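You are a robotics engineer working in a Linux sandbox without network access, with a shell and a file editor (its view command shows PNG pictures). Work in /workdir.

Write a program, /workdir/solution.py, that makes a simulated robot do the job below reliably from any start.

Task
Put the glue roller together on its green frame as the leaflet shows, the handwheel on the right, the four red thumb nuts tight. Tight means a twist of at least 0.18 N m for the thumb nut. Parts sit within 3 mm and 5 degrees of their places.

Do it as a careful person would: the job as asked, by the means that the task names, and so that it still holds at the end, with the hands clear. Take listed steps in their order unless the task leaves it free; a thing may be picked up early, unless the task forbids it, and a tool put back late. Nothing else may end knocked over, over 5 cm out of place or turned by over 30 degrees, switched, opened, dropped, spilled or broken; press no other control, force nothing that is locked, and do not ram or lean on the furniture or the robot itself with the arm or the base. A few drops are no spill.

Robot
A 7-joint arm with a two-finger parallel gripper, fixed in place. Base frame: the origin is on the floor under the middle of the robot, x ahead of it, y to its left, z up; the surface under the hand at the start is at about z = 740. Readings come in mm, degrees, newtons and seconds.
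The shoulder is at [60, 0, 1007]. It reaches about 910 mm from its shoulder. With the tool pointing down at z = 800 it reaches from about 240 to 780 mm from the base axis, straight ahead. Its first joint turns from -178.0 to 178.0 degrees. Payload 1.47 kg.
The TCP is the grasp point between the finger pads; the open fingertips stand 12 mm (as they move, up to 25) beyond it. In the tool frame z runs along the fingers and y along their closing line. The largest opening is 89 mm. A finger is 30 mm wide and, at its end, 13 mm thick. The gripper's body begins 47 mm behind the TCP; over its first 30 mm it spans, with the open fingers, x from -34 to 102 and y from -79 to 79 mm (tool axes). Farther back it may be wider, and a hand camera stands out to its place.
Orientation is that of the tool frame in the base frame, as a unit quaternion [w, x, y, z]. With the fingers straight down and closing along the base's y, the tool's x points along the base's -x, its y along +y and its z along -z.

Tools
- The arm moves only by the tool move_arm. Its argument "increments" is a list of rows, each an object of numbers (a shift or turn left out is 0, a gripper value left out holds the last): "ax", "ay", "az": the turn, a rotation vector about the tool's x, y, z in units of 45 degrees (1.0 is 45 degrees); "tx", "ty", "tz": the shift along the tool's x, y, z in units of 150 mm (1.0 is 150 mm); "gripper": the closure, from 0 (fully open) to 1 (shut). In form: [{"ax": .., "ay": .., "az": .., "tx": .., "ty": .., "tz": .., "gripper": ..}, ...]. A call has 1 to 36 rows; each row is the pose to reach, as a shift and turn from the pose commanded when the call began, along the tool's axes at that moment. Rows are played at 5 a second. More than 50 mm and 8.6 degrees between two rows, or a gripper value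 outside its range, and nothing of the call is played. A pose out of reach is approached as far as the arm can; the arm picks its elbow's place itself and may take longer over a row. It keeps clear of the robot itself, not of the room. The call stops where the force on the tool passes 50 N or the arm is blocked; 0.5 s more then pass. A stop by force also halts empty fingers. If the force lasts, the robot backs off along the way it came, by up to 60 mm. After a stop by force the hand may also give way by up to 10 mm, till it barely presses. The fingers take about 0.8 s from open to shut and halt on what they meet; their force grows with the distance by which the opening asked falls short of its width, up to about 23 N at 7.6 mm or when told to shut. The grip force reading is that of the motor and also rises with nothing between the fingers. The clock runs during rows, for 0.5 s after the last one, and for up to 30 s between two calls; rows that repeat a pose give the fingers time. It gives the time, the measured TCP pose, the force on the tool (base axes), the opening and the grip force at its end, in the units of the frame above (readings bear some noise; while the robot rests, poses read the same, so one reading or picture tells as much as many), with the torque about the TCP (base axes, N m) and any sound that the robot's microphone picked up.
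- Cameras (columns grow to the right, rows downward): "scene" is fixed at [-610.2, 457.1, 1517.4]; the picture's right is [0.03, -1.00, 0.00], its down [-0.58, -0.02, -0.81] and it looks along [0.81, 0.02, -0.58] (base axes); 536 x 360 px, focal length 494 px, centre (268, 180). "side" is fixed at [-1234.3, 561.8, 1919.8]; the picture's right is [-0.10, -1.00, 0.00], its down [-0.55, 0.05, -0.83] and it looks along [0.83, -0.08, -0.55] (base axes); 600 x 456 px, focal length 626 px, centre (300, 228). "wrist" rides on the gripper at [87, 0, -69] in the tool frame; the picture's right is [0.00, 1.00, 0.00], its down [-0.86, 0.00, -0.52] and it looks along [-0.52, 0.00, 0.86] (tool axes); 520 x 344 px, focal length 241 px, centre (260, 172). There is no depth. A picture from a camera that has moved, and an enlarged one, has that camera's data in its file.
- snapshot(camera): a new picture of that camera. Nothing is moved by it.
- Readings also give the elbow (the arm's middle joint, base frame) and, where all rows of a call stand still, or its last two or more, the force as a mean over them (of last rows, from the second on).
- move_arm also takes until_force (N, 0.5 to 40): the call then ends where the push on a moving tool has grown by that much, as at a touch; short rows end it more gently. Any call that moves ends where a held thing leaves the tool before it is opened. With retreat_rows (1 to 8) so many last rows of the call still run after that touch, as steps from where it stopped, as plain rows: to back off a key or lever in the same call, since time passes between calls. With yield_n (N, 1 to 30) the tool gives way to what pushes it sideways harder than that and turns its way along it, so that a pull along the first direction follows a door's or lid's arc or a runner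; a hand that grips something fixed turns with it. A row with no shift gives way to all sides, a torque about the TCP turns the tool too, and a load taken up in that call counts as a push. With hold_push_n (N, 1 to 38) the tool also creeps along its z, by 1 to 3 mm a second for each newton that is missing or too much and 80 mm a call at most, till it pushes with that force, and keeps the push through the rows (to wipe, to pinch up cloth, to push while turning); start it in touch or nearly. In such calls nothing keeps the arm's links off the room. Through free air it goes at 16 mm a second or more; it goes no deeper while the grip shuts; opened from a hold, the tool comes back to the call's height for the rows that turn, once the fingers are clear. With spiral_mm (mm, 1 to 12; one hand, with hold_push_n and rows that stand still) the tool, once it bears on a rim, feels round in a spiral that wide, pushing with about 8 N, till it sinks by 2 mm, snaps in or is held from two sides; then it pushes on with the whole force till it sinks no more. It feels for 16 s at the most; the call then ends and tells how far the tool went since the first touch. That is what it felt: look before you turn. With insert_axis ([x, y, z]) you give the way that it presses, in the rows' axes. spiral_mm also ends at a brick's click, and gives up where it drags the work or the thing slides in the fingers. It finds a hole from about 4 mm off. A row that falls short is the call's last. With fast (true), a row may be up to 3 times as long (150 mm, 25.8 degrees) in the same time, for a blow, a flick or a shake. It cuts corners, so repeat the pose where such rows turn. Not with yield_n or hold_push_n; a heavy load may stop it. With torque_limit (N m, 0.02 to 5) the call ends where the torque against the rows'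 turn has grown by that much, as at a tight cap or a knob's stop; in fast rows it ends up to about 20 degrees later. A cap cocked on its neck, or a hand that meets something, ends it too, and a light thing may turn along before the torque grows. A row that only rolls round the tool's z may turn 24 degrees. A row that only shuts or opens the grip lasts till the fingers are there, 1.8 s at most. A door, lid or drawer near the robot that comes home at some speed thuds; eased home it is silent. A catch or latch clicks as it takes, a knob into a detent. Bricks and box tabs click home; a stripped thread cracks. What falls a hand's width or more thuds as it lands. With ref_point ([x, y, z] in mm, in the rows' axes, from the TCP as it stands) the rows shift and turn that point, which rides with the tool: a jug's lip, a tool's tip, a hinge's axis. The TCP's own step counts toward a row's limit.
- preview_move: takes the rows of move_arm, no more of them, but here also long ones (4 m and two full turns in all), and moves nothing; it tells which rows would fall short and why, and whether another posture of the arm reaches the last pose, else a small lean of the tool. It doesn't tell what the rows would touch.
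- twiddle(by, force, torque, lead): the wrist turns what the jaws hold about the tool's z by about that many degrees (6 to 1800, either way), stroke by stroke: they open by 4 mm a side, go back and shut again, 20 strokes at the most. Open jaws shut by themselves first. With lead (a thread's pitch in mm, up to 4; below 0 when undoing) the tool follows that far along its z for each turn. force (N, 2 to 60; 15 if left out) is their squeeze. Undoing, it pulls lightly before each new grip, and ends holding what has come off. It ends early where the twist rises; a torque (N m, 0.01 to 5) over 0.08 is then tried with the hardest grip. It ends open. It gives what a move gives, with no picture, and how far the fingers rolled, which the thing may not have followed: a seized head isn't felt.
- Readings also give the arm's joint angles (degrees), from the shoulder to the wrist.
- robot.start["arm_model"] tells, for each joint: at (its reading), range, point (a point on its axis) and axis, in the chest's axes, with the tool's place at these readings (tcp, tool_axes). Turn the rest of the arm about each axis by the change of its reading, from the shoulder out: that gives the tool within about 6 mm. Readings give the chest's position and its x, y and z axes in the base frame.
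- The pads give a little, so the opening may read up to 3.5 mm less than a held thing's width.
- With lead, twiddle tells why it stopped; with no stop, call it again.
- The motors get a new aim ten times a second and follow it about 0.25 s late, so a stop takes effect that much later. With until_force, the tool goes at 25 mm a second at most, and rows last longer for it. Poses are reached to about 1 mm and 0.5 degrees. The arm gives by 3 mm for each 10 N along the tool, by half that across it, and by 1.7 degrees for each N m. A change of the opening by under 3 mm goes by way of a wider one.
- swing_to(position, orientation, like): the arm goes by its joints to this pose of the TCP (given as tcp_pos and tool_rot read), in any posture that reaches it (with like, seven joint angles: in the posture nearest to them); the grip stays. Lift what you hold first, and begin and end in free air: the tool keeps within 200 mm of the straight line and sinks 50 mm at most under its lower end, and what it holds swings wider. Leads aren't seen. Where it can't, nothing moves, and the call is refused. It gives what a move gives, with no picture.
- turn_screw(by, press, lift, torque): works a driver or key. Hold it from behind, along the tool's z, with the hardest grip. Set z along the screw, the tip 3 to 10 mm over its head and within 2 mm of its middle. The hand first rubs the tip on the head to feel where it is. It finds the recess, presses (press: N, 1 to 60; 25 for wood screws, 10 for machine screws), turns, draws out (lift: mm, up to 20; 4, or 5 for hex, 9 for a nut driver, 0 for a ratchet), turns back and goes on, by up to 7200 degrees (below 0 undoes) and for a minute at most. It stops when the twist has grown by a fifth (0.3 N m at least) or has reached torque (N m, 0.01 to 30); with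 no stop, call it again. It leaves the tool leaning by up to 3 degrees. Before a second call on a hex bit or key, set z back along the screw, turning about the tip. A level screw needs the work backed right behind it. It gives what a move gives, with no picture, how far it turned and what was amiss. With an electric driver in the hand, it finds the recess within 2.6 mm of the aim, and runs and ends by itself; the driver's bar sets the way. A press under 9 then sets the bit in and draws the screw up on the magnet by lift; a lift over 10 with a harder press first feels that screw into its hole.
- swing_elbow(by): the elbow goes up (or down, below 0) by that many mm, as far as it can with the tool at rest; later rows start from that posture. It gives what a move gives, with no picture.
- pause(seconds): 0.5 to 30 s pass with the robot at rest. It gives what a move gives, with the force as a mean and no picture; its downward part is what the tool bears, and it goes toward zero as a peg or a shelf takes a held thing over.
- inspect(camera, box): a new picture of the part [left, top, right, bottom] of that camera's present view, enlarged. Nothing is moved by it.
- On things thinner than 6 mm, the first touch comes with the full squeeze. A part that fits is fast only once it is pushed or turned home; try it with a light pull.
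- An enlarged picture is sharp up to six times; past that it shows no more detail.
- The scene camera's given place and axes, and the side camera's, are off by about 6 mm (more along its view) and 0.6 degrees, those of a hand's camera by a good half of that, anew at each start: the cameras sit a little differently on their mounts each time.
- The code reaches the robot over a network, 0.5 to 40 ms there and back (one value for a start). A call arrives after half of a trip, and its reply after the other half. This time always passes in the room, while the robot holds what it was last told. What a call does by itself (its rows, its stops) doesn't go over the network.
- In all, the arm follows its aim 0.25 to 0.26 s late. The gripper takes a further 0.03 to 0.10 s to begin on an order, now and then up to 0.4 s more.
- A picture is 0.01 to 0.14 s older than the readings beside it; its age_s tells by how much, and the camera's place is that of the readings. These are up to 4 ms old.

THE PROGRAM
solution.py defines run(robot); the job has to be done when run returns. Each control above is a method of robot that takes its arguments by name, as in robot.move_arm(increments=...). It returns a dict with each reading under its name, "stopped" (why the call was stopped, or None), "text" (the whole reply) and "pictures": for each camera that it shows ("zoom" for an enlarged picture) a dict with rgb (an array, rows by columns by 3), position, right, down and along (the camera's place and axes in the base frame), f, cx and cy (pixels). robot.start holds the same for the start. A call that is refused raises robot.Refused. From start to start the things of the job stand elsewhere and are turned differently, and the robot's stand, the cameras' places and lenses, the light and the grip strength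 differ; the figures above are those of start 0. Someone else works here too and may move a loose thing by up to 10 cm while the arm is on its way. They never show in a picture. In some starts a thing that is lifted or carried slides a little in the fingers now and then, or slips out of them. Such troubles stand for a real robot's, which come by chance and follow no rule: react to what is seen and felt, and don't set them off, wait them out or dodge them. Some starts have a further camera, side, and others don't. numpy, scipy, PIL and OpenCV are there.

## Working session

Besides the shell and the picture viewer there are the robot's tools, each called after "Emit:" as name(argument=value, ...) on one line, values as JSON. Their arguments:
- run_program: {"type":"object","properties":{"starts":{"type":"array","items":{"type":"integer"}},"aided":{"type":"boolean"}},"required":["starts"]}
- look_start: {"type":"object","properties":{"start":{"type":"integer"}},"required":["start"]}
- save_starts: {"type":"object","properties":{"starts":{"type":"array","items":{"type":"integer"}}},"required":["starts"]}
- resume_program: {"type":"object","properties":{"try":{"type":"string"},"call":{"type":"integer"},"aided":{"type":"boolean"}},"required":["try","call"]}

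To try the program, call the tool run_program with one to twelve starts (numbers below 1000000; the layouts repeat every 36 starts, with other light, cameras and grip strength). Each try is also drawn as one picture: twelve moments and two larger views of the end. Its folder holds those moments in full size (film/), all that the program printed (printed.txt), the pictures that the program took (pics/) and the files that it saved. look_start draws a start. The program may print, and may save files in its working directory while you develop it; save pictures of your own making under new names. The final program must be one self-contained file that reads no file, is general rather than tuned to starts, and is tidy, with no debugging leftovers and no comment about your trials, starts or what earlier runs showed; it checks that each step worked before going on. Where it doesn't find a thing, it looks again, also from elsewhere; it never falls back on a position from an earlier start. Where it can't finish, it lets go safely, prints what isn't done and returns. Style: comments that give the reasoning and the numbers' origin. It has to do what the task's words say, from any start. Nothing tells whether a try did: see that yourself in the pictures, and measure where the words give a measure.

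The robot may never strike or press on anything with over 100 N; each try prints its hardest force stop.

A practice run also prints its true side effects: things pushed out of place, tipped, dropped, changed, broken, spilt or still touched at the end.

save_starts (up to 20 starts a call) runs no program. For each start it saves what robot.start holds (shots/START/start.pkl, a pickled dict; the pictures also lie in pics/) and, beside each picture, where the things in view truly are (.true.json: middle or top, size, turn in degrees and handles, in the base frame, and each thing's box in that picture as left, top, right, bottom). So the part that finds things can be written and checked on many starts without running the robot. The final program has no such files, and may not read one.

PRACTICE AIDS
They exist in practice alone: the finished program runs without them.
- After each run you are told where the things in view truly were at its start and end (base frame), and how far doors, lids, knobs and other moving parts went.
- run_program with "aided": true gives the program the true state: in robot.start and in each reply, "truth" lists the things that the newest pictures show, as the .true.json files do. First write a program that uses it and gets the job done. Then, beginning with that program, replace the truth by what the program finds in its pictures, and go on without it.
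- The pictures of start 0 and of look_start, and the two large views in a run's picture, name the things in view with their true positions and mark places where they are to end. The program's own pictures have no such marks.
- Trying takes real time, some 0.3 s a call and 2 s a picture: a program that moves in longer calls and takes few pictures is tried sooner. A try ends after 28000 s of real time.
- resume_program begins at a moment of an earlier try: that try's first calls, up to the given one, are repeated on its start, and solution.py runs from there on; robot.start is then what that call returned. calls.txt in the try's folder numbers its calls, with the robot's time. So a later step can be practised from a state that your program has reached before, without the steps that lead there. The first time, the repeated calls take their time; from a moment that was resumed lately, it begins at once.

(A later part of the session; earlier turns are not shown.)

```bash
cd /workdir && cat src/50_world.py
```

```text
# ---------------------------------------------------------------- room to move

CRUISE = 200  # height of the lowest point on the way across: 30 over the studs
CELL = 4      # of the bench's map, which is laid out in the frame's axes
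BENCH_GRID = np.stack(np.meshgrid(np.arange(-900., 900, CELL), np.arange(-400., 500, CELL), 0), -1)[:, :, 0]


def cells(points):
    """The map's rows and columns at these points."""
    col, row = np.moveaxis(np.round((points - BENCH_GRID[0, 0])[..., :2] / CELL).astype(int), -1, 0)
    return np.clip(row, 0, len(BENCH_GRID) - 1), np.clip(col, 0, BENCH_GRID.shape[1] - 1)


class Thing:
    def __init__(self, kind, T):
        self.kind, self.T = kind, T
        self.examined = False  # measured from close by since it last moved
        self.strayed = False   # found again after it went missing, so it may lie any way up
        self.home = False      # seen on its seat
        self.failed = []       # grips that did not work on it

    @property
    def body(self):
        return self.kind.shape, self.T

    @property
    def middle(self):
        return place(self.T, self.kind.shape.middle)

    @property
    def skin(self):
        return place(self.T, self.kind.shape.skin)


def crossing(boxes, points, way):
    """How far along `way` the boxes can be shifted and still hold one of the
    points; 0 if they meet none from where they are on."""
    way = np.where(np.abs(way) < 1e-4, 1e-4, way)
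    q = np.ascontiguousarray((points / way).T, np.float32)
    ends = np.sort(boxes / way[:, None], axis=2).astype(np.float32)
    enter = reduce(np.maximum, [q[k] - ends[:, k, 1:] for k in range(3)])
    leave = reduce(np.minimum, [q[k] - ends[:, k, :1] for k in range(3)])
    return leave[enter < leave].max(initial=0)


class Space:
    """Obstacles: points on things, the bench top, and walls (normal, offset)."""
    CORNERS = np.array(list(itertools.product((0, 1), repeat=3)))

    def __init__(self, points, level, walls):
        self.points, self.level, self.walls = np.asfortranarray(points), level, walls

    def near(self, spot, radius=300):
        return Space(self.points[norm(self.points[:, :2] - spot[:2], axis=1) < radius], self.level, self.walls)

    def distance_to_line(self, a, b):
        """From the nearest of the points that stand high enough to matter."""
        points = self.points[self.points[:, 2] > min(a[2], b[2]) - FOREARM_ROOM] - a
        share = np.clip(points @ (b - a) / norm(b - a) ** 2, 0, 1)
        return norm(points - share[:, None] * (b - a), axis=1).min(initial=np.inf)

    def lift_needed(self, boxes, T, margin):
        """How far the boxes, posed at T, must be raised to be free there and above."""
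        corners = place(T, boxes[:, [0, 1, 2], self.CORNERS].reshape(-1, 3))
        if any((corners @ normal).max() > offset - 2 * margin for normal, offset in self.walls):
            return np.inf
        low, high = corners.min(0), corners.max(0)
        x, y, z = self.points.T
        reach = 2 * margin
        under = (x > low[0] - reach) & (x < high[0] + reach) & (y > low[1] - reach) & (y < high[1] + reach)
        points = (self.points[under & (z > low[2] - reach)] - T[:3, 3]) @ T[:3, :3]
        return max(self.level + 1 - low[2], crossing(boxes + [-margin, margin], points, T[2, :3]))

    def free(self, boxes, T, margin):
        return self.lift_needed(boxes, T, margin) <= 0


class World:
    """Where everything is believed to be."""

    def __init__(self, frame):
        self.frame = frame
        self.things = []
        self.clutter = np.zeros((0, 3))  # points on whatever else stands on the bench
        self.walls = []
        self.bench = np.zeros(BENCH_GRID.shape[:2], bool)  # where the bare top has been seen
        self.top = None                  # the bench top's x and y ranges, in the frame's axes
        self.leaflet = np.full(BENCH_GRID.shape[1], 1e4)  # the y of its foot at each x of the grid

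    @property
    def level(self):
        return self.frame.T[2, 3]

    def bodies(self, *but):
        return [t.body for t in [self.frame] + self.things if t not in but]

    def loose(self, *but):
        return [t for t in self.things if t.kind.handles and not t.home and t not in but]

    def lacks(self, kind):
        return kind.count - sum(t.kind is kind for t in self.things)

    def on_top(self, spots):
        """Which of these places (x, y) lie on the bench top and not behind the leaflet's foot."""
        local = (spots[:, :2] - self.frame.T[:2, 3]) @ self.frame.T[:2, :2]
        before = local[:, 1] < np.interp(local[:, 0], BENCH_GRID[0, :, 0], self.leaflet)
        return before & ((local > self.top[:, 0]) & (local < self.top[:, 1])).all(1)

    def clashes(self, new):
        """Whether a supposed thing would take much the same room as a known one."""
        def within(a, b):
            shape, points = b.kind.shape, place(inv(b.T), a.skin)
            if not b.kind.handles:
                return (shape.distance(points) < -1).mean()
            return ((points > shape.low - 1) & (points < shape.high + 1)).all(1).mean() * bool(a.kind.handles)

        return any(max(within(new, t), within(t, new)) > .2 for t in [self.frame] + self.things
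                   if norm(t.middle - new.middle) < t.kind.radius + new.kind.radius + 60)

    def space(self, *but):
        points = [t.skin for t in [self.frame] + self.things if t not in but]
        return Space(np.vstack(points + [self.clutter]), self.level, self.walls)

    def over(self, kind, T, *but):
        """Loose things that reach over a thing lying at T, or into its place, rather than lie under it."""
        back, found = inv(T), []
        for other in self.loose(*but):
            if norm((other.middle - T[:3, 3])[:2]) < kind.radius + other.kind.radius + 40:
                points = place(back, other.skin - 2 * UP)  # less 2 mm for what merely touches
                above, below = [kind.shape.hides(place(back, T[:3, 3] + a * 1e4 * UP), points).sum() for a in SIDES]
                if above > 2 + below / 4:
                    found.append(other)
        return found


# ---------------------------------------------------------------- grips

class Grip:
    """The tool's pose in a thing's axes, the width held, and what speaks against it."""

    def __init__(self, T, width, cost):
        self.T, self.width, self.cost = T, width, cost


@lru_cache(None)
def grips(kind):
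    """All ways to lay the pads on the kind's handles. A good one has much of
    the pad on the face, with the thing's weight hanging right under it."""
    found = []
    for handle, width, half, (low, high) in kind.handles:
        face = np.array([(u, 0, z) for u in np.linspace(-half, half, 2 * int(half) + 1)
                         for z in np.linspace(low, high, int(high - low) + 1)])
        face, tip = place(handle, face), tip_depth(width)
        for flip, tilt in itertools.product((0, 180), range(0, 360, 10)):
            R = handle @ spin(2, flip) @ spin(1, tilt) @ DOWN
            local, centre = place(inv(R), face), place(inv(R), kind.centre)
            x, z = local[:, 0], local[:, 2]
            shifts = [s for s in range(-70, 71, 5 if half < 20 else 7) if x.min() - 9 < centre[0] + s < x.max() + 9]
            for shift, bite in itertools.product(shifts, (3.5, 4.8, 7, 10, 14, 19, 26)):
                under = np.abs(x - centre[0] - shift) <= 15
                depth = z[under].min() + bite
                touch = under & (z <= depth - .5)
                if touch.sum() < 12 or depth > z[under].max() + 15:
                    continue
                area = touch.sum() * (bite if low == high else 1)
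                lever = norm([x[touch].mean() - centre[0], shift / 2, centre[1]])
                cost = 60 / np.sqrt(area) + 12 / bite + lever / (4 + np.hypot(x[touch].std(), z[touch].std()))
                found.append(Grip(R @ pose((centre[0] + shift, 0, depth - tip)), width, cost))
    return found, np.array([g.T for g in found]), np.array([g.cost for g in found])


def posture_costs(arm, tools):
    """Upright, untwisted and well bent suits the wrist best; past 62 degrees of lean it would meet the bench."""
    lean = np.degrees(np.arccos(np.clip(-tools[:, 2, 2], -1, 1)))
    fine = lean < 62
    fine[fine] = arm.reaches(tools[fine]) & arm.reaches(raised(tools[fine], LIFT_OFF))
    costs = np.full(len(tools), np.inf)
    _, twist, _, bend = arm.posture(tools[fine])
    costs[fine] = lean[fine] / 15 + (twist / 120) ** 2 + np.maximum(LEAST_BEND - bend, 0)
    return costs


class Plan:
    """Take a thing by this grip with the fingers `play` wider a side, and
    bring it to the goal."""

    def __init__(self, thing, grip, play, goal, cost):
        self.thing, self.grip, self.play, self.goal, self.cost = thing, grip, play, goal, cost


RELEASE_PLAY = 3.5  # the pads give by up to 1.75 a side; as much again frees the thing
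LIFT_OFF = 85       # straight up by this much clears a standing spacer


def plan_move(arm, thing, goals, space, step=None):
    """The best grip that has room at the thing and at one of the goals, or None."""
    kind, fall = thing.kind, step.fall if step else 0
    options, tools, costs = grips(kind)
    costs = costs + posture_costs(arm, thing.T @ tools)
    for T in thing.failed:
        costs += 8 * ((norm(tools[:, :3, 3] - T[:3, 3], axis=1) < 15) & (np.abs(tools[:, :3, 1] @ T[:3, 1]) > .8))
    if step:  # held by one wall, a thing droops too much to be fitted
        costs[np.abs((tools[:, :3, 1] * tools[:, :3, 3]).sum(1)) > 20] = np.inf
    if step and kind is NUT:  # the tool's z has to be the thread's axis
        costs[(tools[:, 2, 2] > -.999) | (norm(tools[:, :2, 3], axis=1) > .1)] = np.inf
    usable = np.flatnonzero(np.isfinite(costs))
    options = [options[i] for i in usable]
    costs = np.array([costs[usable] + posture_costs(arm, goal @ tools[usable]) for goal in goals])
    here, there = space.near(thing.T[:3, 3]), [space.near(goal[:3, 3]) for goal in goals]

    @lru_cache(None)
    def room_to_take(i):
        grip, T = options[i], thing.T @ options[i].T
        slant = int(abs(T[2, 1]) * 8)  # fingers that close at a slant still rise straight up
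        room = None, np.inf
        if not arm.clears(T, space):
            return room
        for play, margin, cost in ((2, 1, 9), (3.5, 2, 3), (5, 3.5, 1), (8, 6, 0)):
            if not here.free(hand_boxes(grip.width, play + slant), T, margin) or crossing(
                    hand_boxes(grip.width + 2 * play) + [-1, 1], place(inv(grip.T), kind.shape.skin), -UP):
                break
            room = play + slant, cost
        return room

    best, least = None, np.inf
    for k in np.argsort(costs, axis=None):
        g, i = divmod(k, len(options))
        if costs[g, i] >= least:
            break
        play, cost = room_to_take(i)
        if costs[g, i] + cost < least:
            grip, boxes = options[i], hand_boxes(options[i].width, RELEASE_PLAY)
            short, snug = [there[g].lift_needed(boxes, goals[g] @ grip.T, margin) for margin in (1.5, 4)]
            cost += costs[g, i] + (short > 0) + short / 4 + 3 * (snug > short + 4)
            if short <= fall and cost < least and arm.clears(raised(goals[g], short) @ grip.T, space):
                best, least = Plan(thing, grip, play, goals[g], cost), cost
    return best


def free_places(arm, world, thing, turns, without=()):
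    """For each of the best places to put a thing down, the poses it may have there, so
    many turns from upright: on bare bench, with room round it and within easy reach.
    A roller needs a cradle."""
    kind, F = thing.kind, world.frame.T
    postures = [side for side in kind.sides if kind.turns(side) == turns]
    if not postures:
        return []
    if kind.rolls:
        cradles = [raised(t.T, kind.rest) for t in world.things if t.kind is CRADLE]
        return [[T, T @ spin(2, 180)] for T in cradles if not world.over(kind, T, thing, *without)]
    bare = world.bench.copy()
    bare[cells(place(inv(F), world.space(thing, *without).points))] = False
    distance = cv2.distanceTransform(bare.astype(np.uint8), cv2.DIST_L2, 5) * CELL
    spots = BENCH_GRID[::3, ::3][bare[::3, ::3] & (np.abs(BENCH_GRID[::3, ::3, 0]) < 560)]
    poses = [spin(2, heading) @ side for side in postures for heading in range(0, 360, 30)]
    footprints = [np.unique(np.round(place(T, kind.shape.skin) * [1, 1, 0] / 6), axis=0) * 6 for T in poses]
    room = np.array([distance[cells(spots[:, None] + footprint)].min(1) for footprint in footprints]).T
    stretch = arm.posture(np.array([tool_pose(p + LIFT_OFF * UP, 0) for p in place(F, spots)])).stretch
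    merit = np.minimum(room.max(1), 70) - 400 * np.maximum(np.abs(stretch - .65) - .2, 0)
    best = []
    for i in np.argsort(norm(place(F, spots) - thing.middle, axis=1) / 40 - merit):
        if room[i].max() > 12 and len(best) < 8 and all(norm(spots[i] - spots[k]) > 60 for k in best):
            best.append(i)
    return [[F @ pose(spots[i]) @ T for T, r in zip(poses, room[i]) if r > max(12, .5 * room[i].max())] for i in best]


def plans_aside(arm, world, thing, turns, without=()):
    """Moves that leave the thing in a free place, so many turns from upright:
    the best one to each place, then the next best."""
    space, places = world.space(thing, *without), free_places(arm, world, thing, turns, without)
    for _ in range(2):
        for goals in places:
            plan = plan_move(arm, thing, goals, space) if goals else None
            goals[:] = [goal for goal in goals if plan and goal is not plan.goal]
            if plan:
                yield plan


def plan_step(arm, world, step):
    """The next move toward a step: its part to the seat if that can be done at
    once, else the part to a free place for a fresh grip, else out of the way
    with what hinders either. Returns the plan and whether it ends on the seat."""
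    kind, seat = step.kind, world.frame.T @ pose(step.seat)
    parts = sorted((t for t in world.loose() if t.kind is kind), key=lambda t: (not t.examined, kind.turns(t.T)))

    def to_seat(thing, *without):
        if not any(world.over(kind, T, thing, *without) for T in (thing.T, seat)):
            return plan_move(arm, thing, [seat @ S for S in kind.symmetries], world.space(thing, *without), step)

    def moves(thing, most_turns, without):
        """To free places, the more upright ones first. One move makes one turn at most."""
        if not world.over(thing.kind, thing.T, thing, *without):
            for turns in range(max(thing.kind.turns(thing.T) - 1, 0), most_turns + 1):
                yield from plans_aside(arm, world, thing, turns, without)

    def aside(thing, *without):
        return next(moves(thing, thing.kind.turns(thing.T), without), None)

    def for_fresh_grip(thing, *without):
        """A move that leaves the part a turn more upright, or where the next move gets on."""
        turns = kind.turns(thing.T)
        for plan in moves(thing, turns, without):
            after = Thing(kind, plan.goal)
            if turns == 0:
                gets_on = to_seat(after, thing, *without)
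            else:
                gets_on = kind.turns(plan.goal) < turns or any(moves(after, turns - 1, (thing, *without)))
            if gets_on:
                return plan

    def hindrances(move, thing):
        """The fewest loose things that must go for the move to work. The hand needs about 130 mm round it."""
        def gap(other):
            return min(thing.kind.shape.distance(place(inv(T), other.skin)).min() for T in (thing.T, seat))

        near = sorted((t for t in world.loose(thing) if gap(t) < 130), key=gap)
        if not move(thing, *near):
            return []
        for other in near[::-1]:
            if move(thing, *(t for t in near if t is not other)):
                near.remove(other)
        return near

    # A tumbled part is better set upright first: straight to its seat, the hand would lean far over.
    ways = sorted(itertools.product((to_seat, for_fresh_grip), parts),
                  key=lambda way: way[0] is to_seat and kind.turns(way[1].T) > 0)
    for move, thing in ways:
        if plan := move(thing):
            return plan, move is to_seat
    for move, thing in ways + [(aside, thing) for thing in parts]:
        queue = hindrances(move, thing) or [thing] * (move is aside)
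        for other in queue:  # it grows by what hinders the hindrances
            if plan := aside(other):
                return plan, False
            queue += [t for t in hindrances(aside, other) if t not in queue]
    raise Lost(parts, f"there is no room to take hold of the {kind.name} and seat it")


# ---------------------------------------------------------------- the leaflet's steps

class Step:
    """One part and its seat in the frame's axes.
    entry: the height of the part's origin at which it first meets a guide
    fall: how far it may slide down its guide by itself, where the hand can't follow"""

    def __init__(self, kind, seat, entry, fall=0):
        self.kind, self.seat, self.fall = kind, np.array(seat, float), fall
        self.rise = entry - seat[2]

    def goal_for(self, thing, world):
        """Of the seat's poses that look alike, the one turned most as the thing is."""
        goals = [world.frame.T @ pose(self.seat) @ S for S in self.kind.symmetries]
        return min(goals, key=lambda goal: norm(turn_of(inv(goal) @ thing.T)))

    def is_over_seat(self, thing, world):
        """Whether a thing is on this seat or in the guides that lead to it."""
        goal = self.goal_for(thing, world)
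        x, y, z = (thing.T - goal)[:3, 3]
        return np.hypot(x, y) < 5 and z < self.rise + 12 and norm(turn_of(inv(goal) @ thing.T)) < 25


def both_sides(kind, z, entry, fall=0):
    return [Step(kind, (85 * a, 0, z), entry, fall) for a in SIDES]


STEPS = (both_sides(BRASS, 29, 144, 44) + [Step(TROUGH, (0, 0, 12), 17)]
         + [Step(STEEL, (0, 0, 49), 54)]
         + [Step(FEED, (0, -80, 66), 72), Step(WIPER, (0, 28.5, 46), 67, 10)]
         + both_sides(SPACER, 49, 144) + [Step(RUBBER, (0, 0, 123), 128)]
         + both_sides(BLACK, 123, 144, 4) + both_sides(BRIDGE, 144.7, 169)
         + [Step(NUT, (85 * a, 33 * b, 153.7), 169) for a, b in ((-1, -1), (-1, 1), (1, -1), (1, 1))])
```

```bash
cd /workdir && cat src/60_hand.py src/70_skills.py
```

```text
# ---------------------------------------------------------------- travelling and looking

class Hand:
    """The gripper with its camera: gets about among the things and looks at them."""

    def __init__(self, robot):
        self.robot, self.arm = robot, Arm(robot)
        self.world = None
        self.held, self.hold = None, None  # the thing in the fingers, and its pose in the tool's axes
        self.mount, self.balance = np.eye(4), None

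    def boxes(self):
        boxes = hand_boxes(round(self.arm.gap))
        if self.held is None:
            return boxes
        corners = place(self.hold, self.held.kind.shape.corners)
        return np.vstack([boxes, [np.c_[corners.min(0), corners.max(0)]]])

    def aloft(self, T):
        """The pose raised, if need be, till the hand and its load are at cruising height."""
        lowest = place(T, self.boxes()[:, [0, 1, 2], Space.CORNERS].reshape(-1, 3))[:, 2].min()
        return raised(T, max(self.world.level + CRUISE - lowest, 0))

    def way_out(self, T, space):
        """From T straight up as far as need be or the arm reaches, then in
        toward the robot until there is room to turn at cruising height."""
        arm, top = self.arm, self.aloft(T)
        up = raised(T, max([z for z in np.linspace(0, (top - T)[2, 3], 20) if arm.reaches(raised(T, z))], default=0))
        turning = np.array([spans(125, 125, (self.world.level + CRUISE - top[2, 3], 300))])
        for _ in range(20):
            if arm.posture(top).stretch < .97 and space.free(turning, pose(top[:3, 3]), 5):
                break
            top = arm.drawn_in(top, 15)
        return [up, top]

    def way_across(self, start, end):
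        """A leaning hand swings its wrist about as it turns, which may overstretch the
        arm or straighten the wrist. Then it crosses nearer the robot, or more upright."""
        arm = self.arm

        def eased(T, inward, share):
            heading, lean = heading_and_lean(T)
            T = self.aloft(tool_pose(T[:3, 3], heading, share * lean))
            return arm.drawn_in(T, inward * (arm.posture(T).stretch > .7))

        ways = []
        for inward, share in sorted(itertools.product(range(0, 200, 20), (1, .5, 0)), key=lambda p: p[0] - 150 * p[1]):
            way = [start, eased(start, inward, share), eased(end, inward, share), end]
            path = [T for a, b in zip(way, way[1:]) for T in arm.line(a, b, 30, 8)]
            ways.append((np.count_nonzero(~arm.turns_freely(np.array(path))), way[1:3]))
            if not ways[-1][0]:
                break
        return min(ways, key=lambda way: way[0])[1]

    def travel(self, goal):
        """To a pose that is free from above: directly if the way is clear, else over the top."""
        arm, space = self.arm, self.world.space(self.held)
        route = []
        if not all(arm.turns_freely(T) and space.free(self.boxes(), T, 10) for T in arm.line(arm.aim, goal, 15, 8)):
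            out, back = self.way_out(arm.aim, space), self.way_out(goal, space)[::-1]
            route = out + self.way_across(out[-1], back[0]) + back
        for T in route + [goal]:
            if norm((T - arm.aim)[:3, 3]) > 1.5 or norm(turn_of(inv(T) @ arm.aim)) > 1:
                arm.go(T)
                if T[2, 3] > self.world.level + CRUISE:
                    arm.raise_elbow()

    def open_wide(self):
        if self.arm.closure and self.held is None:
            self.arm.fingers(OPENING)

    def shoot(self, points, zoom=None):
        """A picture by the hand's camera, centred on the points and enlarged to hold them."""
        size = np.array([520, 344])
        q = place(inv(self.arm.at @ CAMERA), np.atleast_2d(points))
        uv = np.clip(q[:, :2] / np.maximum(q[:, 2:], 20) * FOCAL + size / 2, 0, size)
        zoom = zoom or np.clip((size / (np.ptp(uv, axis=0) + 30)).min(), 1, 5)
        half = size / 2 / zoom
        at = np.clip((uv.min(0) + uv.max(0)) / 2, half, size - half)
        reply = self.robot.inspect(camera="wrist", box=[float(v) for v in (*at - half, *at + half)])
        fingers = fingers_shape(round(self.arm.gap)), self.arm.at
        view = View(reply["pictures"]["zoom"], self.mount, fingers, self.balance)
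        self.balance = view.balance
        return view

    def stations(self, target, elevation, distance, above_centre=12):
        """Reachable tool poses, all round, whose camera sees the target from
        that elevation; a little above the picture's centre is clear of the fingers."""
        found = []
        for heading in range(0, 360, 15):
            T = tool_pose((0, 0, 0), heading, (0, elevation - above_centre - 58.8, 0))
            camera = T @ CAMERA @ spin(0, above_centre)
            T[:3, 3] = target - camera[:3, 2] * distance - camera[:3, 3]
            if self.arm.reaches(T) and self.arm.turns_freely(T):
                found.append(T)
        return found

    def look_at(self, points, elevation, but=None, unlike=()):
        """Goes where most of these points show, from another side than the
        views `unlike`, and takes an enlarged picture."""
        world, target = self.world, (points.min(0) + points.max(0)) / 2
        space, others = world.space(self.held), world.bodies(but, self.held)
        sample = some(points, 30)
        nearest = 170 + .8 * norm(np.ptp(points, axis=0))

        def merit(T):
            eye = (T @ CAMERA)[:3, 3]
            ray = (eye - target) / norm(eye - target)
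            hidden = np.zeros(len(sample), bool)
            for shape, P in others:
                if norm((P[:3, 3] - target)[:2]) < 280:
                    hidden |= shape.hides(place(inv(P), eye), place(inv(P), sample))
            alike = max([ray @ (v.eye - target) / norm(v.eye - target) for v in unlike], default=0)
            twist = self.arm.posture(T).twist
            effort = abs(twist - self.arm.reply["joint angles"][6]) / 1500 + (twist / 400) ** 2
            return -3 * hidden.mean() - 2 * max(alike - .8, 0) - effort - norm(eye - target) / 1500

        for lower in (0, 15, 30):
            found = [T for distance in (nearest, nearest + 70, nearest + 160)
                     for T in self.stations(target, elevation - lower, distance)
                     if space.free(hand_boxes(0, OPENING / 2), T, 15)]
            if found:
                self.travel(max(found, key=merit))
                self.open_wide()
                return self.shoot(np.vstack([points + d for d in 12 * np.vstack([np.eye(3), -np.eye(3)])]))
        raise Lost([but], "the camera can get to no place from which to look")


# ---------------------------------------------------------------- taking and fitting parts

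GIVE = .15         # mm that the arm gives sideways for each newton
TIGHT = .18        # N m, as the task asks
TIGHTEN_TO = .3    # N m: a good margin over that, and about what the pads can pass on


class Fitter(Surveyor):
    """Takes parts, and sets them on their seats or down on the bench."""

    def shift(self, by, **options):
        """A move from the present aim; in touch with something, that is what counts."""
        return self.arm.move(pose(by) @ self.arm.aim, **options)

    def take(self, plan):
        arm, thing, grip = self.arm, plan.thing, plan.grip
        kind, T = thing.kind, thing.T @ grip.T
        arm.fingers(grip.width + 2 * plan.play)
        self.travel(raised(T, LIFT_OFF))
        self.last_look(thing)
        thing.examined = False
        thing.failed.append(grip.T)  # until it has proved itself
        if arm.move(raised(T, 30), stride=5, until_force=3) or (
                arm.move(T, stride=2.5, until_force=3) and norm((arm.at - T)[:3, 3]) > 1.5):
            raise Trouble(f"the fingers met something on the way to the {kind.name}")
        arm.fingers(0)
        if abs(arm.gap - grip.width) > 2.5:
            gap = arm.gap
            arm.fingers(grip.width + 2 * plan.play)
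            raise Trouble(f"the fingers closed to {gap:.0f} mm on the {kind.name}, not {grip.width:.0f}")
        self.held, self.width = thing, grip.width
        self.hold = self.centred(inv(arm.at) @ thing.T, inv(grip.T))
        self.carry(self.shift(30 * UP, stride=3, until_force=15))
        self.carry(arm.go(raised(T, LIFT_OFF), stride=10))
        thing.failed.pop()

    def last_look(self, thing):
        """Someone may have moved the thing, or another next to it, while the hand was on its way."""
        kind, others = thing.kind, self.world.bodies(thing)
        view = self.shoot(thing.skin)
        seen = fit(kind.shape, thing.T, [view], (3, 2, 1.5), (3, 3, .1, .1, .1, 3), others)
        match = agreement(kind, seen, [view], others)
        note('last look', d6(inv(thing.T) @ seen), match); keep(view, [thing.body], 'last', others)
        if match is not None and (match < FOUND - .15 or norm((seen - thing.T)[:3, 3]) > 2.5):
            raise Lost([thing], f"the {kind.name} is no longer where it was seen")
        self.check_around(thing)

    @staticmethod
    def centred(hold, like):
        """The pads square a thing up between them: of its pose in the tool only
        x, z and the turn about y stay free; the rest is as in `like`."""
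        turn = turn_of(hold @ inv(like))[1]
        T = spin(1, turn) @ like
        T[[0, 2], 3] = hold[[0, 2], 3]
        return T

    def holding(self):
        return self.held is not None and abs(self.arm.gap - self.width) < 2.5

    def carry(self, stopped=None):
        """Checks, after a move, that the thing is still in the fingers and has come along."""
        if not self.holding():
            raise Trouble(f"the {self.held.kind.name} slipped out of the fingers")
        if stopped:
            raise Trouble(f"the {self.held.kind.name} caught on something: {stopped}")

    def check_hold(self):
        """Looks where the held thing now sits; returns whether it has slid or swung between
        the pads. One picture tells its depth poorly, so that takes a clearly better fit."""
        arm, shape = self.arm, self.held.kind.shape
        view = self.shoot(place(arm.at @ self.hold, shape.skin))
        record('hold', self, self.held, [view])

        def attempt(hold, reaches, spread):
            seen = fit(shape, arm.at @ hold, [view], reaches, spread, axes=arm.at[:3, :3])
            return outline_share(shape, seen, [view]), seen

        share, seen = attempt(self.hold, (2, 1.5, 1, .7), (.3, .3, .1, .05, .15, .05))
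        pivot = (0, 0, tip_depth(self.width) - 6)
        tries = [attempt(pose((0, 0, slide)) @ about(pivot, spin(1, swing)) @ self.hold,
                         (4, 3, 2, 1.5, 1, 1, .7), (5, .5, 3, .3, 8, .3))
                 for swing in (0, 12, -12, 25, -25) for slide in (0, 6)]
        slid = best_of(tries)[0] > max(share + .12, .5)
        note('in hand', slid, share, d6(inv(arm.at) @ seen @ inv(self.hold)), best_of(tries)[0], d6(inv(arm.at) @ best_of(tries)[1] @ inv(self.hold)))
        seen = best_of(tries)[1] if slid else seen
        keep(view, [(shape, seen)], 'hold')
        self.hold = self.centred(inv(arm.at) @ seen, self.hold)
        return slid

    def press_down(self, to, force=4):
        """Lowers the held thing's origin to that height; returns how far above it it stopped."""
        def height():
            return (self.arm.at @ self.hold)[2, 3] - to

        if height() < 12 or not self.shift(-(height() - 6) * UP, stride=3, until_force=force):
            self.shift(-height() * UP, stride=1, until_force=force)
        self.carry()
        return height()

    def offset_from(self, goal):
        return (self.arm.at @ self.hold - goal)[:3, 3] * [1, 1, 0]

    def home_in(self, goal, height):
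        """Brings the held thing to that height over its goal. A move lands up
        to a millimetre or two off, but the readings are true: the last
        stretch is made in steps, each of which takes out the miss of the one before."""
        self.carry(self.arm.go(raised(goal, height + 6) @ inv(self.hold), stride=8))
        for _ in range(3):
            note('home', self.offset_from(goal))
            self.carry(self.shift(-self.offset_from(goal) - 2 * UP, stride=1.5))
        note('homed', self.offset_from(goal))

    def feel_about(self, radius, back=np.zeros(3)):
        """Shifts by `back` and circles with a light push, so that the thing
        drops into a guide whose rim it stands on."""
        start = pose(back - UP) @ self.arm.aim  # 1 mm is a push of 3 N
        circle = [pose((x, y, 0)) @ start for x, y in ring((0, 0), radius, 12)]
        self.arm.play([start] * 2 + circle + circle[:1] + [start] * 3)

    def rock(self):
        """Tilts the held thing to and fro about its foot while it sinks, which
        squares it between the pads if it has jammed askew in its guide."""
        aim = self.arm.aim
        foot = min(self.hold[:3, 3], place(self.hold, 2 * self.held.kind.shape.middle), key=lambda p: place(aim, p)[2])
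        swings = 7 * np.sin(np.arange(25) * np.pi / 6) * np.linspace(1, .4, 25)
        self.arm.play([raised(aim @ about(foot, spin(1, a)), -.3 * i) for i, a in enumerate(swings)], until_force=12)
        self.arm.move(pose((self.arm.aim - aim)[:3, 3] * UP) @ aim, swing=2)

    def ease(self):
        """Gives way to what pushes the held thing aside."""
        push = self.arm.force * [1, 1, 0]
        if norm(push) > 1.5:
            self.shift(np.clip(GIVE * push, -1.5, 1.5))

    def insert(self, step, goal):
        """Lowers the held part onto its seat, feeling its way into the guides, and lets go."""
        arm, kind = self.arm, step.kind
        # The wiper is only 2 mm shorter than the posts are apart. Turned
        # askew it passes between them with 3 mm to spare at each end.
        askew = spin(2, 14 * (kind is WIPER))
        clear = 133 if kind is WIPER else step.rise + 10
        self.carry(self.travel(raised(goal, max(clear, 175 - step.seat[2])) @ askew @ inv(self.hold)))
        slid = self.check_hold()
        T = goal @ inv(self.hold)
        fall = self.world.space(self.held).lift_needed(hand_boxes(self.width, RELEASE_PLAY), T, .7)
        note('fall', fall)
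        if fall > step.fall + 3 or slid and not arm.reaches(T, ease=1):
            raise Trouble(f"the {kind.name} has slid in the fingers too far to be seated")
        if kind is WIPER:
            self.carry(arm.go(raised(goal, clear) @ askew @ inv(self.hold), stride=5))
            if self.press_down(goal[2, 3] + step.rise + 15, 2.5) > 1.5:
                raise Trouble("the wiper bar does not pass between the posts")
            self.carry(arm.move(raised(T, step.rise + 15), swing=2))
            self.ease()
        else:
            self.home_in(goal, step.rise + 4)
        depth = fall or -1.5
        for radius in (.6, .9, 1.3, .6, 1.8, 2.4, 0):
            above = self.press_down(goal[2, 3] + depth) + depth
            note('down', d6(inv(goal) @ arm.at @ self.hold), self.world.frame.T[:3, :3].T @ arm.force)
            # A nut's thread starts 5 mm up; a part that is well down its guide slides on by itself.
            if above < (7.5 if kind is NUT else max(fall + 1.5, min(step.fall, 6))):
                return self.let_go(goal)
            on_rim = above > step.rise - 1.5
            self.feel_about(radius, -self.offset_from(goal) * on_rim)
            if not on_rim:
                self.ease()
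            if step.rise > 20 and kind.radius < 25 and step.rise - 20 < above < step.rise - 1.5 and radius > 1:
                self.rock()
        raise Trouble(f"the {kind.name} sticks {above:.0f} mm above its seat")

    def set_down(self, goal):
        """Puts the held thing on the bench, by feel: level, if the hand has room to make up for a slide."""
        arm, kind, T = self.arm, self.held.kind, goal @ inv(self.hold)
        self.carry(self.travel(raised(T, LIFT_OFF)))
        self.check_hold()
        level = goal @ inv(self.hold)
        if arm.reaches(level, ease=1) and self.world.space(self.held).lift_needed(
                hand_boxes(self.width, RELEASE_PLAY), level, 1) < 4:
            T = level
        T = raised(T, kind.lowest(goal) - kind.lowest(T @ self.hold))
        self.carry(arm.go(raised(T, 40), stride=10))
        if self.press_down((T @ self.hold)[2, 3] - 2, 3) > 9:
            self.world.bench[cells(place(inv(self.world.frame.T) @ goal, kind.shape.skin))] = False
            raise Trouble(f"something is in the place where the {kind.name} was to be put down")
        self.let_go(goal)

    def let_go(self, T):
        """Opens the fingers, with the thing believed at T, and draws them up and away."""
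        thing, arm = self.held, self.arm
        arm.fingers(self.width + 2 * RELEASE_PLAY)
        thing.T, self.held = T, None
        if self.shift(30 * UP, stride=3, until_force=6):
            raise Trouble(f"the fingers caught on the {thing.kind.name}")
        self.shift((LIFT_OFF - 30) * UP, stride=10, until_force=6)

    def check_seat(self, step, thing):
        """Looks from two sides how a part sits; one that has stuck is somewhere up its guide."""
        kind, goal, others = thing.kind, step.goal_for(thing, self.world), self.world.bodies(thing)
        thing.T, views, tries = goal, [], []
        for elevation in (60, 50, 75):
            views.append(self.look_at(thing.skin, elevation, thing, views))
            if len(views) > 1:
                tries = []
                for dz in np.arange(0, step.rise + 8, 8):
                    if best_of(tries)[0] < GOOD - .1:
                        P = fit(kind.shape, raised(goal, dz), views, (5, 4, 3, 2, 1.5, 1, 1), (3, 3, 5, 3, 3, 3), others)
                        tries.append(((agreement(kind, P, views, others) or 0) - .05 * bool(dz), P))
                if best_of(tries)[0] > FOUND:
                    break
        match, seen = best_of(tries)
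        note('seat', d6(inv(goal) @ seen), match, len(views)); keep(views[0], [(kind.shape, seen)], 'seat', others)
        if match < FOUND - .15:
            raise Lost([thing], f"the {kind.name} is not to be seen on its seat")
        seen = raised(seen, .5)  # bright edges bloom outward, which makes things look that much lower
        x, y, z = (seen - goal)[:3, 3]
        tilt = norm(turn_of(inv(goal) @ seen) * [1, 1, kind is not NUT])
        seated = np.hypot(x, y) < 2.8 and -3.5 < z < 2 and tilt < 4.5  # the seat itself keeps a part from being low
        thing.T, thing.examined = goal if seated else seen, True
        return seated

    def tighten(self, nut):
        """Screws a nut down its stud; returns the greatest twist that it was felt to bear."""
        arm = self.arm
        # The fingertips stay 8 mm over the bridge bar, and sink 3 mm in a call.
        spot = np.r_[nut.T[:2, 3], self.world.level + STEPS[-1].seat[2] + 8 + tip_depth(26)]
        T = min((tool_pose(spot, heading) for heading in range(0, 360, 15)), key=lambda T: abs(arm.posture(T).twist))
        arm.fingers(42)
        self.travel(raised(T, 40))
        if arm.move(T, stride=2.5, until_force=3):
            raise Trouble("the fingers met something on the way to a thumb nut")
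        twists = []
        for _ in range(8):  # a call makes two and a half turns, and the thread has five and a half
            stopped = arm.twiddle(by=1800, lead=1, torque=TIGHTEN_TO)
            note('twiddle', stopped, arm.reply.get('fingers rolled'), arm.reply.get('strokes'), arm.at[2, 3] - spot[2], arm.reply.get('sound'))
            if stopped:
                told = re.search(r"(\d\.\d+) N m", stopped)
                twists.append(TIGHTEN_TO if "torque asked" in stopped else float(told[1]) if told else 0)
                if twists[-1] > TIGHT + .06 or len(twists) == 4:
                    break
            arm.fingers(42)
            arm.go(tool_pose(spot, heading_and_lean(arm.at)[0]), stride=3)
        arm.fingers(42)
        self.shift(40 * UP, stride=4, until_force=6)
        return max(twists, default=0)
```

```bash
cd /workdir && cat src/65_survey.py
```

```text
# ---------------------------------------------------------------- finding things

BENCH_LEVEL = 740    # about; the frame's fit gives the true height
SCAN_HEIGHT = 450    # of the camera: the fingertips then pass 40 over the leaflet
SCAN_STEP = 133      # a third of an enlarged picture, so each place is seen from several sides
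LEAFLET_SLOPE, LEAFLET_HEIGHT = 3.3, 295  # it leans back by 17 degrees
GONE, FOUND, GOOD = .25, .55, .8  # agreement with the pictures: true things reach 0.8 to 0.95


def best_of(scored):
    return max(scored, key=lambda pair: pair[0], default=(0, None))


def green_spot(view):
    """The score and place of the greenest patch with bench about it, within reach."""
    rgb = cv2.GaussianBlur(view.rgb, (0, 0), .8)
    spots = view.on_level(np.dstack(np.meshgrid(*map(np.arange, view.size))), BENCH_LEVEL + 50)
    reach = np.abs(norm(spots[..., :2], axis=2) - 620) < 330
    size = 70 * view.f / norm(view.eye - (400, 0, BENCH_LEVEL))
    green = colour_share(rgb, "green") * ramp(rgb.mean(-1), 105, 85) * reach
    score = cv2.GaussianBlur(green, (0, 0), size) * np.minimum(
        cv2.GaussianBlur(colour_share(rgb, "bench"), (0, 0), 2 * size), .3)
    best = np.unravel_index(score.argmax(), score.shape)
    return score[best], spots[best] - 50 * UP


def refine(kind, T, views, others, tilted=False):
    """The pose near T that fits the pictures best, and its agreement with them.
    A middling fit may have caught on a neighbour's edge, so it is tried from beside
    too. The thing keeps its height and tilt, unless freeing them fits better."""
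    shape = kind.shape
    views = [v for v in views if v.shows(place(T, [*shape.corners, shape.middle])).any()]

    def attempt(start, spread):
        reaches = (12, 12, 10, 8, 8, 6) * (spread is TUMBLED) + (6, 4, 3, 2, 1.5, 1, 1)
        P = fit(shape, start, views, reaches, spread, others)
        return (agreement(kind, P, views, others) or 0) - (.03 if kind is FEED else .08) * (spread is TUMBLED), P

    tries = [attempt(T, STANDING)]
    for shift in ((0, 6, 0), (0, -6, 0), (6, 0, 0), (-6, 0, 0)):
        if .4 < best_of(tries)[0] < GOOD:
            tries.append(attempt(T @ pose(shift), STANDING))
    flat = best_of(tries)[1]
    for dz, roll in ((0, 0), (-8, 0), (5, 18), (5, -18)) if tilted else ():
        if best_of(tries)[0] < GOOD or kind is FEED and not dz:  # it often lies aslant on other parts
            tries.append(attempt(raised(flat, dz) @ spin(0, roll), TUMBLED))
    return best_of(tries)


def candidates(world, kind, views):
    """The best fits of a kind to pictures from above, as (agreement, thing)."""
    others, found, tried = world.bodies(), [], []
    parts = world.bodies(*(t for t in world.things if not t.kind.handles and kind.handles))  # a part may lie on a rest
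    likely = [g for view in views for g in guesses(kind, view, world.level, world.on_top, view.silhouettes(parts))]
    for _, T in sorted(likely, key=lambda g: -g[0]):
        guess = Thing(kind, T)
        good = [t.middle for match, t in found if match > GOOD]
        if len(good) >= world.lacks(kind) or len(tried) >= 2 * world.lacks(kind) + 4:
            break
        # A place gets up to three tries, from the guesses of different pictures.
        if sum(norm(guess.middle - m) < 20 for m in tried + 3 * good) < 3 and not world.clashes(guess):
            tried.append(guess.middle)
            match, P = best_of([refine(kind, start, views, others, kind is FEED)
                                for start in (T, T @ spin(2, 180))[:1 + (kind is STEEL)]])
            found.append((match, Thing(kind, P)))
    return found


def search(world, views):
    """Adds the things that the world lacks and these pictures show standing.
    Large things go first, so that small ones aren't seen in their details."""
    for group in ([RUBBER, STEEL, TROUGH, FEED, WIPER], [BRIDGE, SPACER], [BRASS, BLACK, NUT]):
        found = [f for kind in group if world.lacks(kind) for f in candidates(world, kind, views)]
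        for match, thing in sorted(found, key=lambda f: -f[0]):
            if match > FOUND and world.lacks(thing.kind) and not world.clashes(thing):
                world.things.append(thing)


def add_rests(world, views):
    """A wooden rest is mostly hidden by its parts, but it must be right under them."""
    for kind, rest in REST_UNDER.items():
        lying = [t.T for t in world.loose() if t.kind is kind and t.T[2, 3] > world.level + kind.rest - 3]
        if lying:
            T = pose((*np.mean(lying, axis=0)[:2, 3], world.level), (0, 0, bearing(lying[0][:, 0])))
            world.things.append(Thing(rest, T))
    match, rest = best_of(candidates(world, FEED_REST, views))
    if match > FOUND:
        world.things.append(rest)


class Traces:
    """Where pictures show a kind's colour that nothing known accounts for.
    This finds a thing that has fallen, however and on whatever it lies."""

    def __init__(self, world, kind, views, but=None):
        self.world, self.kind, self.others, self.maps = world, kind, world.bodies(but), []
        known = [t for t in [world.frame] + world.things if t is not but]
        for view in views:
            rgb, pixels = cv2.GaussianBlur(view.rgb, (0, 0), 1), np.dstack(np.meshgrid(*map(np.arange, view.size)))
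            depth = np.full(pixels.shape[:2], 1e6, np.float32)
            for shape, T in view.fingers + self.others:
                covered = view.silhouettes([(shape, T)]) > 0
                if covered.any():
                    rays = np.array_split(view.rays(pixels[covered]) @ T[:3, :3], covered.sum() // 5000 + 1)
                    hits = np.concatenate([shape.first_hit(place(inv(T), view.eye), some_rays) for some_rays in rays])
                    depth[covered] = np.minimum(depth[covered], hits)
            # A colour proves nothing where a known thing, the leaflet or the floor may have it.
            on_top = world.on_top(view.on_level(pixels, world.level).reshape(-1, 3)).reshape(depth.shape)
            explained = np.where(on_top, colour_share(rgb, "bench"), depth > 1e5).astype(np.float32)
            for colour in {t.kind.colour for t in known}:
                covered = view.silhouettes([t.body for t in known if t.kind.colour == colour])
                explained = np.maximum(explained, covered * colour_share(rgb, colour))
            share = colour_share(rgb, kind.colour)
            self.maps.append((view, share * (2 - cv2.dilate(explained, np.ones((5, 5)))) - 1, depth))

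    def at(self, points, maps):
        """For each point, from -1 (the pictures show something else) through 0 (hidden) to 1."""
        total, count = np.zeros(points.shape[:-1]), np.ones(points.shape[:-1])
        for view, paint, depth in maps:
            uv = view.project(points).round().astype(int)
            inside = np.clip(uv, 0, view.size - 1)
            col, row = np.moveaxis(inside, -1, 0)
            shown = (uv == inside).all(-1) & (norm(points - view.eye, axis=-1) < depth[row, col] + 1)
            total += shown * paint[row, col]
            count += shown
        return np.where(points[..., 2] < self.world.level - 1, -1, total / count)

    def spots(self, most):
        """The strongest traces just above the bench or whatever stands on it."""
        world, grid = self.world, BENCH_GRID.reshape(-1, 3)
        F, heights = world.frame.T, np.zeros(BENCH_GRID.shape[:2])
        points = place(inv(F), np.vstack([t.skin for t in [world.frame] + world.things]))
        np.maximum.at(heights, cells(points), points[:, 2])
        levels = np.arange(4, heights.max() + 30, 8)
        i, k = np.nonzero(world.on_top(place(F, grid))[:, None] & (levels < maximum_filter(heights, 9).reshape(-1, 1) + 30))
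        points = place(F, grid[i] + levels[k, None] * UP)
        field = np.zeros((len(grid), len(levels)), np.float32)
        field[i, k] = np.maximum(self.at(points, self.maps), 0)
        blur = (3 + np.median(self.kind.shape.high - self.kind.shape.low) / 6) / CELL
        scores = gaussian_filter(field.reshape(*heights.shape, -1), (blur, blur, .5)).reshape(field.shape)[i, k]
        found = []
        while len(found) < most and scores.max() > .06:
            found.append(points[scores.argmax()])
            scores[norm((points - found[-1])[:, :2], axis=1) < self.kind.radius + 15] = 0
        return found

    def rough_poses(self, spot, maps, most):
        """Distinct poses near the spot that lie well within the traces: many
        random ones, each improved by ever smaller random steps."""
        kind, rng, tries = self.kind, np.random.default_rng(0), 12 * most
        points = rng.permutation(kind.shape.skin)[:70] - kind.shape.middle
        # The colour should fill the thing, and end a little way outside its box.
        half = (kind.shape.high - kind.shape.low) / 2 + 6
        outside = rng.uniform(-1, 1, (70, 3))
        outside[np.arange(70), np.arange(70) % 3] = rng.choice(SIDES, 70)
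        points, weights = np.vstack([points, outside * half]), np.repeat([1 / 70, -.7 / 70], 70)
        turns, spots = Rotation.random(tries, rng).as_matrix(), spot + rng.normal(0, 8, (tries, 3))
        scores = np.full(tries, -2.)
        for size in np.geomspace(1, .08, 150):
            new_turns = Rotation.from_rotvec(rng.normal(0, .3 * size, (tries, 3))).as_matrix() @ turns
            new_spots = spots + rng.normal(0, (3 + kind.radius / 8) * size, (tries, 3))
            new = self.at(points @ new_turns.transpose(0, 2, 1) + new_spots[:, None], maps) @ weights
            better = new > scores
            turns[better], spots[better], scores[better] = new_turns[better], new_spots[better], new[better]
        found = []
        for i in np.argsort(-scores):
            T = pose(spots[i], Rotation.from_matrix(turns[i]).as_rotvec(degrees=True)) @ pose(-kind.shape.middle)
            T = kind.rolled_upright(T)
            alike = np.array([place(T @ S, kind.shape.corners) for S in kind.symmetries])
            if all(norm(alike - place(P, kind.shape.corners), axis=2).mean(1).min() > 6 for P in found):
                found.append(T)
        return found[:most]

    def best_pose(self, spot, most, believed=None, benefit=1):
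        """How much of the pictures the best pose near the spot explains, and that pose.
        Lying flat on the bench has the benefit of the doubt, and so has a believed pose."""
        kind, shape, others, level = self.kind, self.kind.shape, self.others, self.world.level
        maps = sorted((m for m in self.maps if m[0].shows(spot[None])[0]), key=lambda m: norm(m[0].eye - spot))[:4]
        views = [m[0] for m in maps]
        poses = [] if believed is None else [(believed, benefit)]
        for start in self.rough_poses(spot, maps, most):
            T = kind.rolled_upright(fit(shape, start, views, (10, 8, 8, 6, 5, 4, 3, 2, 1.5, 1, 1), TUMBLED, others))
            poses.append((T, 1))
            flat = kind.squared(T)
            if norm(turn_of(inv(T) @ flat)) < 15 and abs(kind.lowest(T) - level) < 5:
                flat = raised(flat, level - kind.lowest(flat))
                poses.append((fit(shape, flat, views, (4, 3, 2, 1.5, 1, 1), STANDING, others), 1.05))
        scored = []
        for T, weight in poses:
            match = agreement(kind, T, views, others) or 0
            scored.append((weight * max(evidence(shape, T, views, others), 1) * match, T))
        return best_of(scored)


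class Surveyor(Hand):
    """Builds up the world from pictures and keeps it up to date."""

    def survey(self):
        self.find_frame()
        views = self.scan()
        self.map_leaflet()
        if self.calibrate() < .55:
            raise Failure("the green frame does not match its pictures")
        remount(views, self.mount)
        self.world.bench[:] = False
        self.map_bench(views)
        self.map_leaflet()
        search(self.world, views)
        add_rests(self.world, views)

    def overhead(self, spot, heading):
        """The pose that has the camera over the spot and looking down, shifted
        in or out as far as the arm needs to be at ease; None if that takes too much."""
        T = tool_pose((0, 0, 0), heading, (0, 28, 0))
        T[:3, 3] = spot + SCAN_HEIGHT * UP - (T @ CAMERA)[:3, 3]
        inward = (self.arm.shoulder - spot) * [1, 1, 0]
        for d in sorted(range(-200, 260, 20), key=abs):
            shifted = pose(inward / norm(inward) * d) @ T
            stretch, _, behind, _ = self.arm.posture(shifted)
            if self.arm.reaches(shifted) and stretch < .96 and behind < ELBOW_ROOM - 40:
                return shifted
        return None

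    def find_frame(self):
        arm = self.arm
        arm.go(raised(arm.aim, max(0, BENCH_LEVEL + 360 - arm.aim[2, 3])))
        for _ in range(3):
            cameras = [name for name in self.robot.start["pictures"] if name != "wrist"]
            spots = [green_spot(View(self.robot.snapshot(camera=name)["pictures"][name])) for name in cameras]
            for score, spot in sorted(spots, key=lambda s: -s[0]):
                station = self.overhead(spot, bearing(arm.shoulder - spot))
                if score < .03 or station is None:
                    continue
                arm.go(station)
                view = self.shoot(spot, 1)
                for _, T in guesses(FRAME, view, BENCH_LEVEL, lambda p: norm(p - spot[:2], axis=1) < 300,
                                    view.silhouettes([])):
                    match, T = refine(FRAME, T, [view], ())
                    if match > .3:
                        self.world = World(Thing(FRAME, T))
                        self.map_bench([view])
                        return
            # The arm itself may hide the frame: draw it in toward its base and look again.
            inward = pose((arm.shoulder - arm.aim[:3, 3]) * [.25, .25, 0]) @ arm.aim
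            if arm.reaches(inward):
                arm.go(inward)
        raise Failure("the green frame is nowhere to be seen")

    def map_bench(self, views):
        """Marks where the bench's blue shows; its extent gives the top's edges."""
        world = self.world
        for view in views:
            uv = view.project(place(world.frame.T, BENCH_GRID))
            world.bench |= ((uv > 0) & (uv < view.size - 1)).all(-1) & (colour_share(view.sample(uv), "bench") > .5)
        solid = cv2.morphologyEx(world.bench.astype(np.uint8), cv2.MORPH_OPEN, np.ones((3, 3)))
        columns, rows = solid.sum(0), solid.sum(1)
        xs, ys = BENCH_GRID[0, columns > columns.max() / 4, 0], BENCH_GRID[rows > rows.max() / 4, 0, 1]
        world.top = np.array([[xs.min(), xs.max()], [ys.min(), ys.max()]])
        # The bench may stand against a wall at its back and ends, 25 mm off.
        F = world.frame.T
        world.walls = [(sign * F[:3, axis], sign * (F[:3, axis] @ F[:3, 3] + world.top[axis, end]) + 22)
                       for axis, end, sign in ((0, 0, -1), (0, 1, 1), (1, 1, 1))]

    def scan(self, around=0, extent=np.inf):
        """Pictures of the bench from above, both ways from that x of the frame's."""
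        world, views = self.world, []
        F = world.frame.T
        for way in SIDES:
            for x in itertools.count(around + SCAN_STEP * (way > 0), way * SCAN_STEP):
                (left, right), (near, far) = world.top
                if abs(x - around) > extent or not left < x + way * 20 < right:
                    break
                x = np.clip(x, left + 120, right - 120)
                station = self.overhead(place(F, (x, .65 * near + .35 * far, 0)), bearing(-F[:3, 1]))
                if station is None:
                    break
                self.travel(station)
                self.open_wide()
                pair = [self.shoot(place(F, (x, near + share * (far - near), 0)), 2.2) for share in (.24, .78)]
                self.map_bench(pair)
                views += pair
        return views

    def map_leaflet(self):
        """The leaflet is what covers a long stretch of the bench's back."""
        xs, ys = BENCH_GRID[0, :, 0], BENCH_GRID[:, 0, 1]
        (left, right), (_, far) = self.world.top
        rows = np.flatnonzero(ys < far - 8)[::-1]
        front = median_filter(ys[rows][self.world.bench[rows].argmax(0)], 31)
        covered = binary_opening((front < far - 50) & (xs > left) & (xs < right), np.ones(40))
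        self.world.leaflet = np.where(covered, front, 1e4)
        self.world.clutter = place(self.world.frame.T, np.reshape(
            [(x, y + z / LEAFLET_SLOPE, z) for x, y in zip(xs[covered], front[covered])
             for z in [*range(0, LEAFLET_HEIGHT, 6), LEAFLET_HEIGHT]], (-1, 3)))

    def calibrate(self):
        """Fits the frame, and with it the camera's true seat on the hand, to
        views from several sides. Views from near and far tell a shift of the
        camera from a turn. Returns how well the frame agrees with them."""
        frame, views = self.world.frame, []
        toward = bearing(self.arm.shoulder - frame.middle)
        whole, left, right = (0, -15, 70), (-85, 0, 144), (85, 0, 144)
        far = [(whole, 0, 85, 330), (whole, -115, 55, 330), (whole, 0, 58, 330), (whole, 115, 55, 330)]
        near = [(right, 115, 60, 190), (left, 115, 60, 190), (left, -70, 60, 190), (right, -70, 60, 190)]
        for shots, rough in ((far, (24, 24, 20, 20, 16, 16, 12, 10)), (near, ())):
            for target, side, elevation, distance in shots:
                target = place(frame.T, target)
                options = [T for T in self.stations(target, elevation, distance, 0)
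                           if self.world.space().free(self.boxes(), T, 15)]
                if options:
                    self.travel(min(options, key=lambda T: abs(wrap(heading_and_lean(T)[0] - toward - side))))
                    views.append(self.shoot(target, 1.5))
            tries = []
            # The camera may sit a centimetre off; from there the fit can catch on the wrong edges.
            for shift in 7 * np.vstack([np.zeros(3), np.eye(3), -np.eye(3)]):
                if best_of(tries)[0] < GOOD - .1:
                    remount(views, self.mount @ pose(shift))
                    T, mount = fit(FRAME.shape, frame.T, views, rough + (8, 6, 5, 4, 3, 2, 2, 1.5, 1, 1),
                                   (20, 20, 10, .05, .05, 20), mount=self.mount @ pose(shift))
                    tries.append((agreement(FRAME, T, views) or 0, (T, mount)))
            match, (frame.T, self.mount) = best_of(tries)
            note('calibrated', match, len(tries), d6(self.mount))
        return match

    def check_around(self, target):
        """Looks whether the loose things round one are still where they were."""
        world, view = self.world, self.shoot(target.middle, 1)
        gone = []
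        for thing in world.loose(target):
            others = world.bodies(thing)
            if norm((thing.middle - target.middle)[:2]) < 200 and view.shows(thing.skin, others).mean() > .6:
                shape = thing.kind.shape
                seen = fit(shape, thing.T, [view], (3, 2), (2, 2, .1, .1, .1, 2), others)
                match = agreement(thing.kind, seen, [view], others)
                if match is not None and match < GONE:
                    note('gone', thing.kind.name, match); keep(view, [thing.body], 'gone', others)
                    gone.append(thing)
        if gone:
            raise Lost(gone, f"the {gone[0].kind.name} is no longer where it was seen")

    def examine(self, thing, least=FOUND):
        """Measures where a thing lies from close by, from above and at a slant."""
        world, kind, others = self.world, thing.kind, self.world.bodies(thing)
        points = np.vstack([thing.skin + d for d in ring((0, 0), 12, 4) @ np.eye(3)[:2]]) if thing.strayed else thing.skin
        views = [self.look_at(points, 85, thing)]
        views.append(self.look_at(points, 58, thing, views))
        match, T = refine(kind, thing.T, views, others, tilted=True)
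        if thing.strayed or match < GOOD:
            views.append(self.look_at(points, 55, thing, views))
            record('stray', self, thing, views)
            _, T = Traces(world, kind, views, thing).best_pose(
                thing.middle, 30, refine(kind, T, views, others)[1], 1.05 if thing.strayed else 1.25)
            match = agreement(kind, T, views, others) or 0
        note('examined', kind.name, d6(inv(thing.T) @ T), match, len(views), d6(inv(world.frame.T) @ T), kind.turns(T)); keep(views[1], [(thing.kind.shape, T)], 'examine', others)
        if match < least:
            raise Lost([thing], f"the {kind.name} is not where it was seen")
        thing.T = raised(T, max(world.level - kind.lowest(T), 0))
        thing.examined, thing.strayed = True, False
        if kind is FEED:  # small parts may peep out from under it
            search(world, views[:1])

    def find(self, kinds, near, fallen=True):
        """Looks for things of these kinds round a spot, then all over the bench, then again
        from other places: each time for standing ones first, then for any trace of their colour."""
        world, x = self.world, place(inv(self.world.frame.T), near)[0]
        allowed = {kind: world.lacks(kind) - n for kind, n in Counter(kinds).items()}
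        rounds = (x, SCAN_STEP + 1, 1, GOOD - .1), (x, np.inf, 2, GOOD - .1), (x + SCAN_STEP / 2, np.inf, 4, FOUND)
        for around, extent, looks, least in rounds[:2 + fallen]:
            views, known = self.scan(around, extent), list(world.things)
            record('scan', self, kinds, views)
            search(world, views)
            for thing in world.loose(*known) if fallen else ():
                self.confirm(thing, least)
            for kind, n in allowed.items():
                if fallen and world.lacks(kind) > n:
                    traces = Traces(world, kind, views)
                    suspects = sorted((traces.best_pose(spot, 8) for spot in traces.spots(6)), key=lambda s: -s[0])
                    note('suspects', [(round(m), d6(inv(world.frame.T) @ T)[:3]) for m, T in suspects])
                    for _, T in suspects[:looks]:
                        if world.lacks(kind) > n:
                            world.things.append(Thing(kind, T))
                            self.confirm(world.things[-1], least)
            if all(world.lacks(kind) <= n for kind, n in allowed.items()):
                return

    def confirm(self, thing, least):
        """Keeps a supposed thing in the world only if a close look bears it out."""
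        thing.strayed = True
        try:
            self.examine(thing, least)
        except Lost:
            self.world.things.remove(thing)
```

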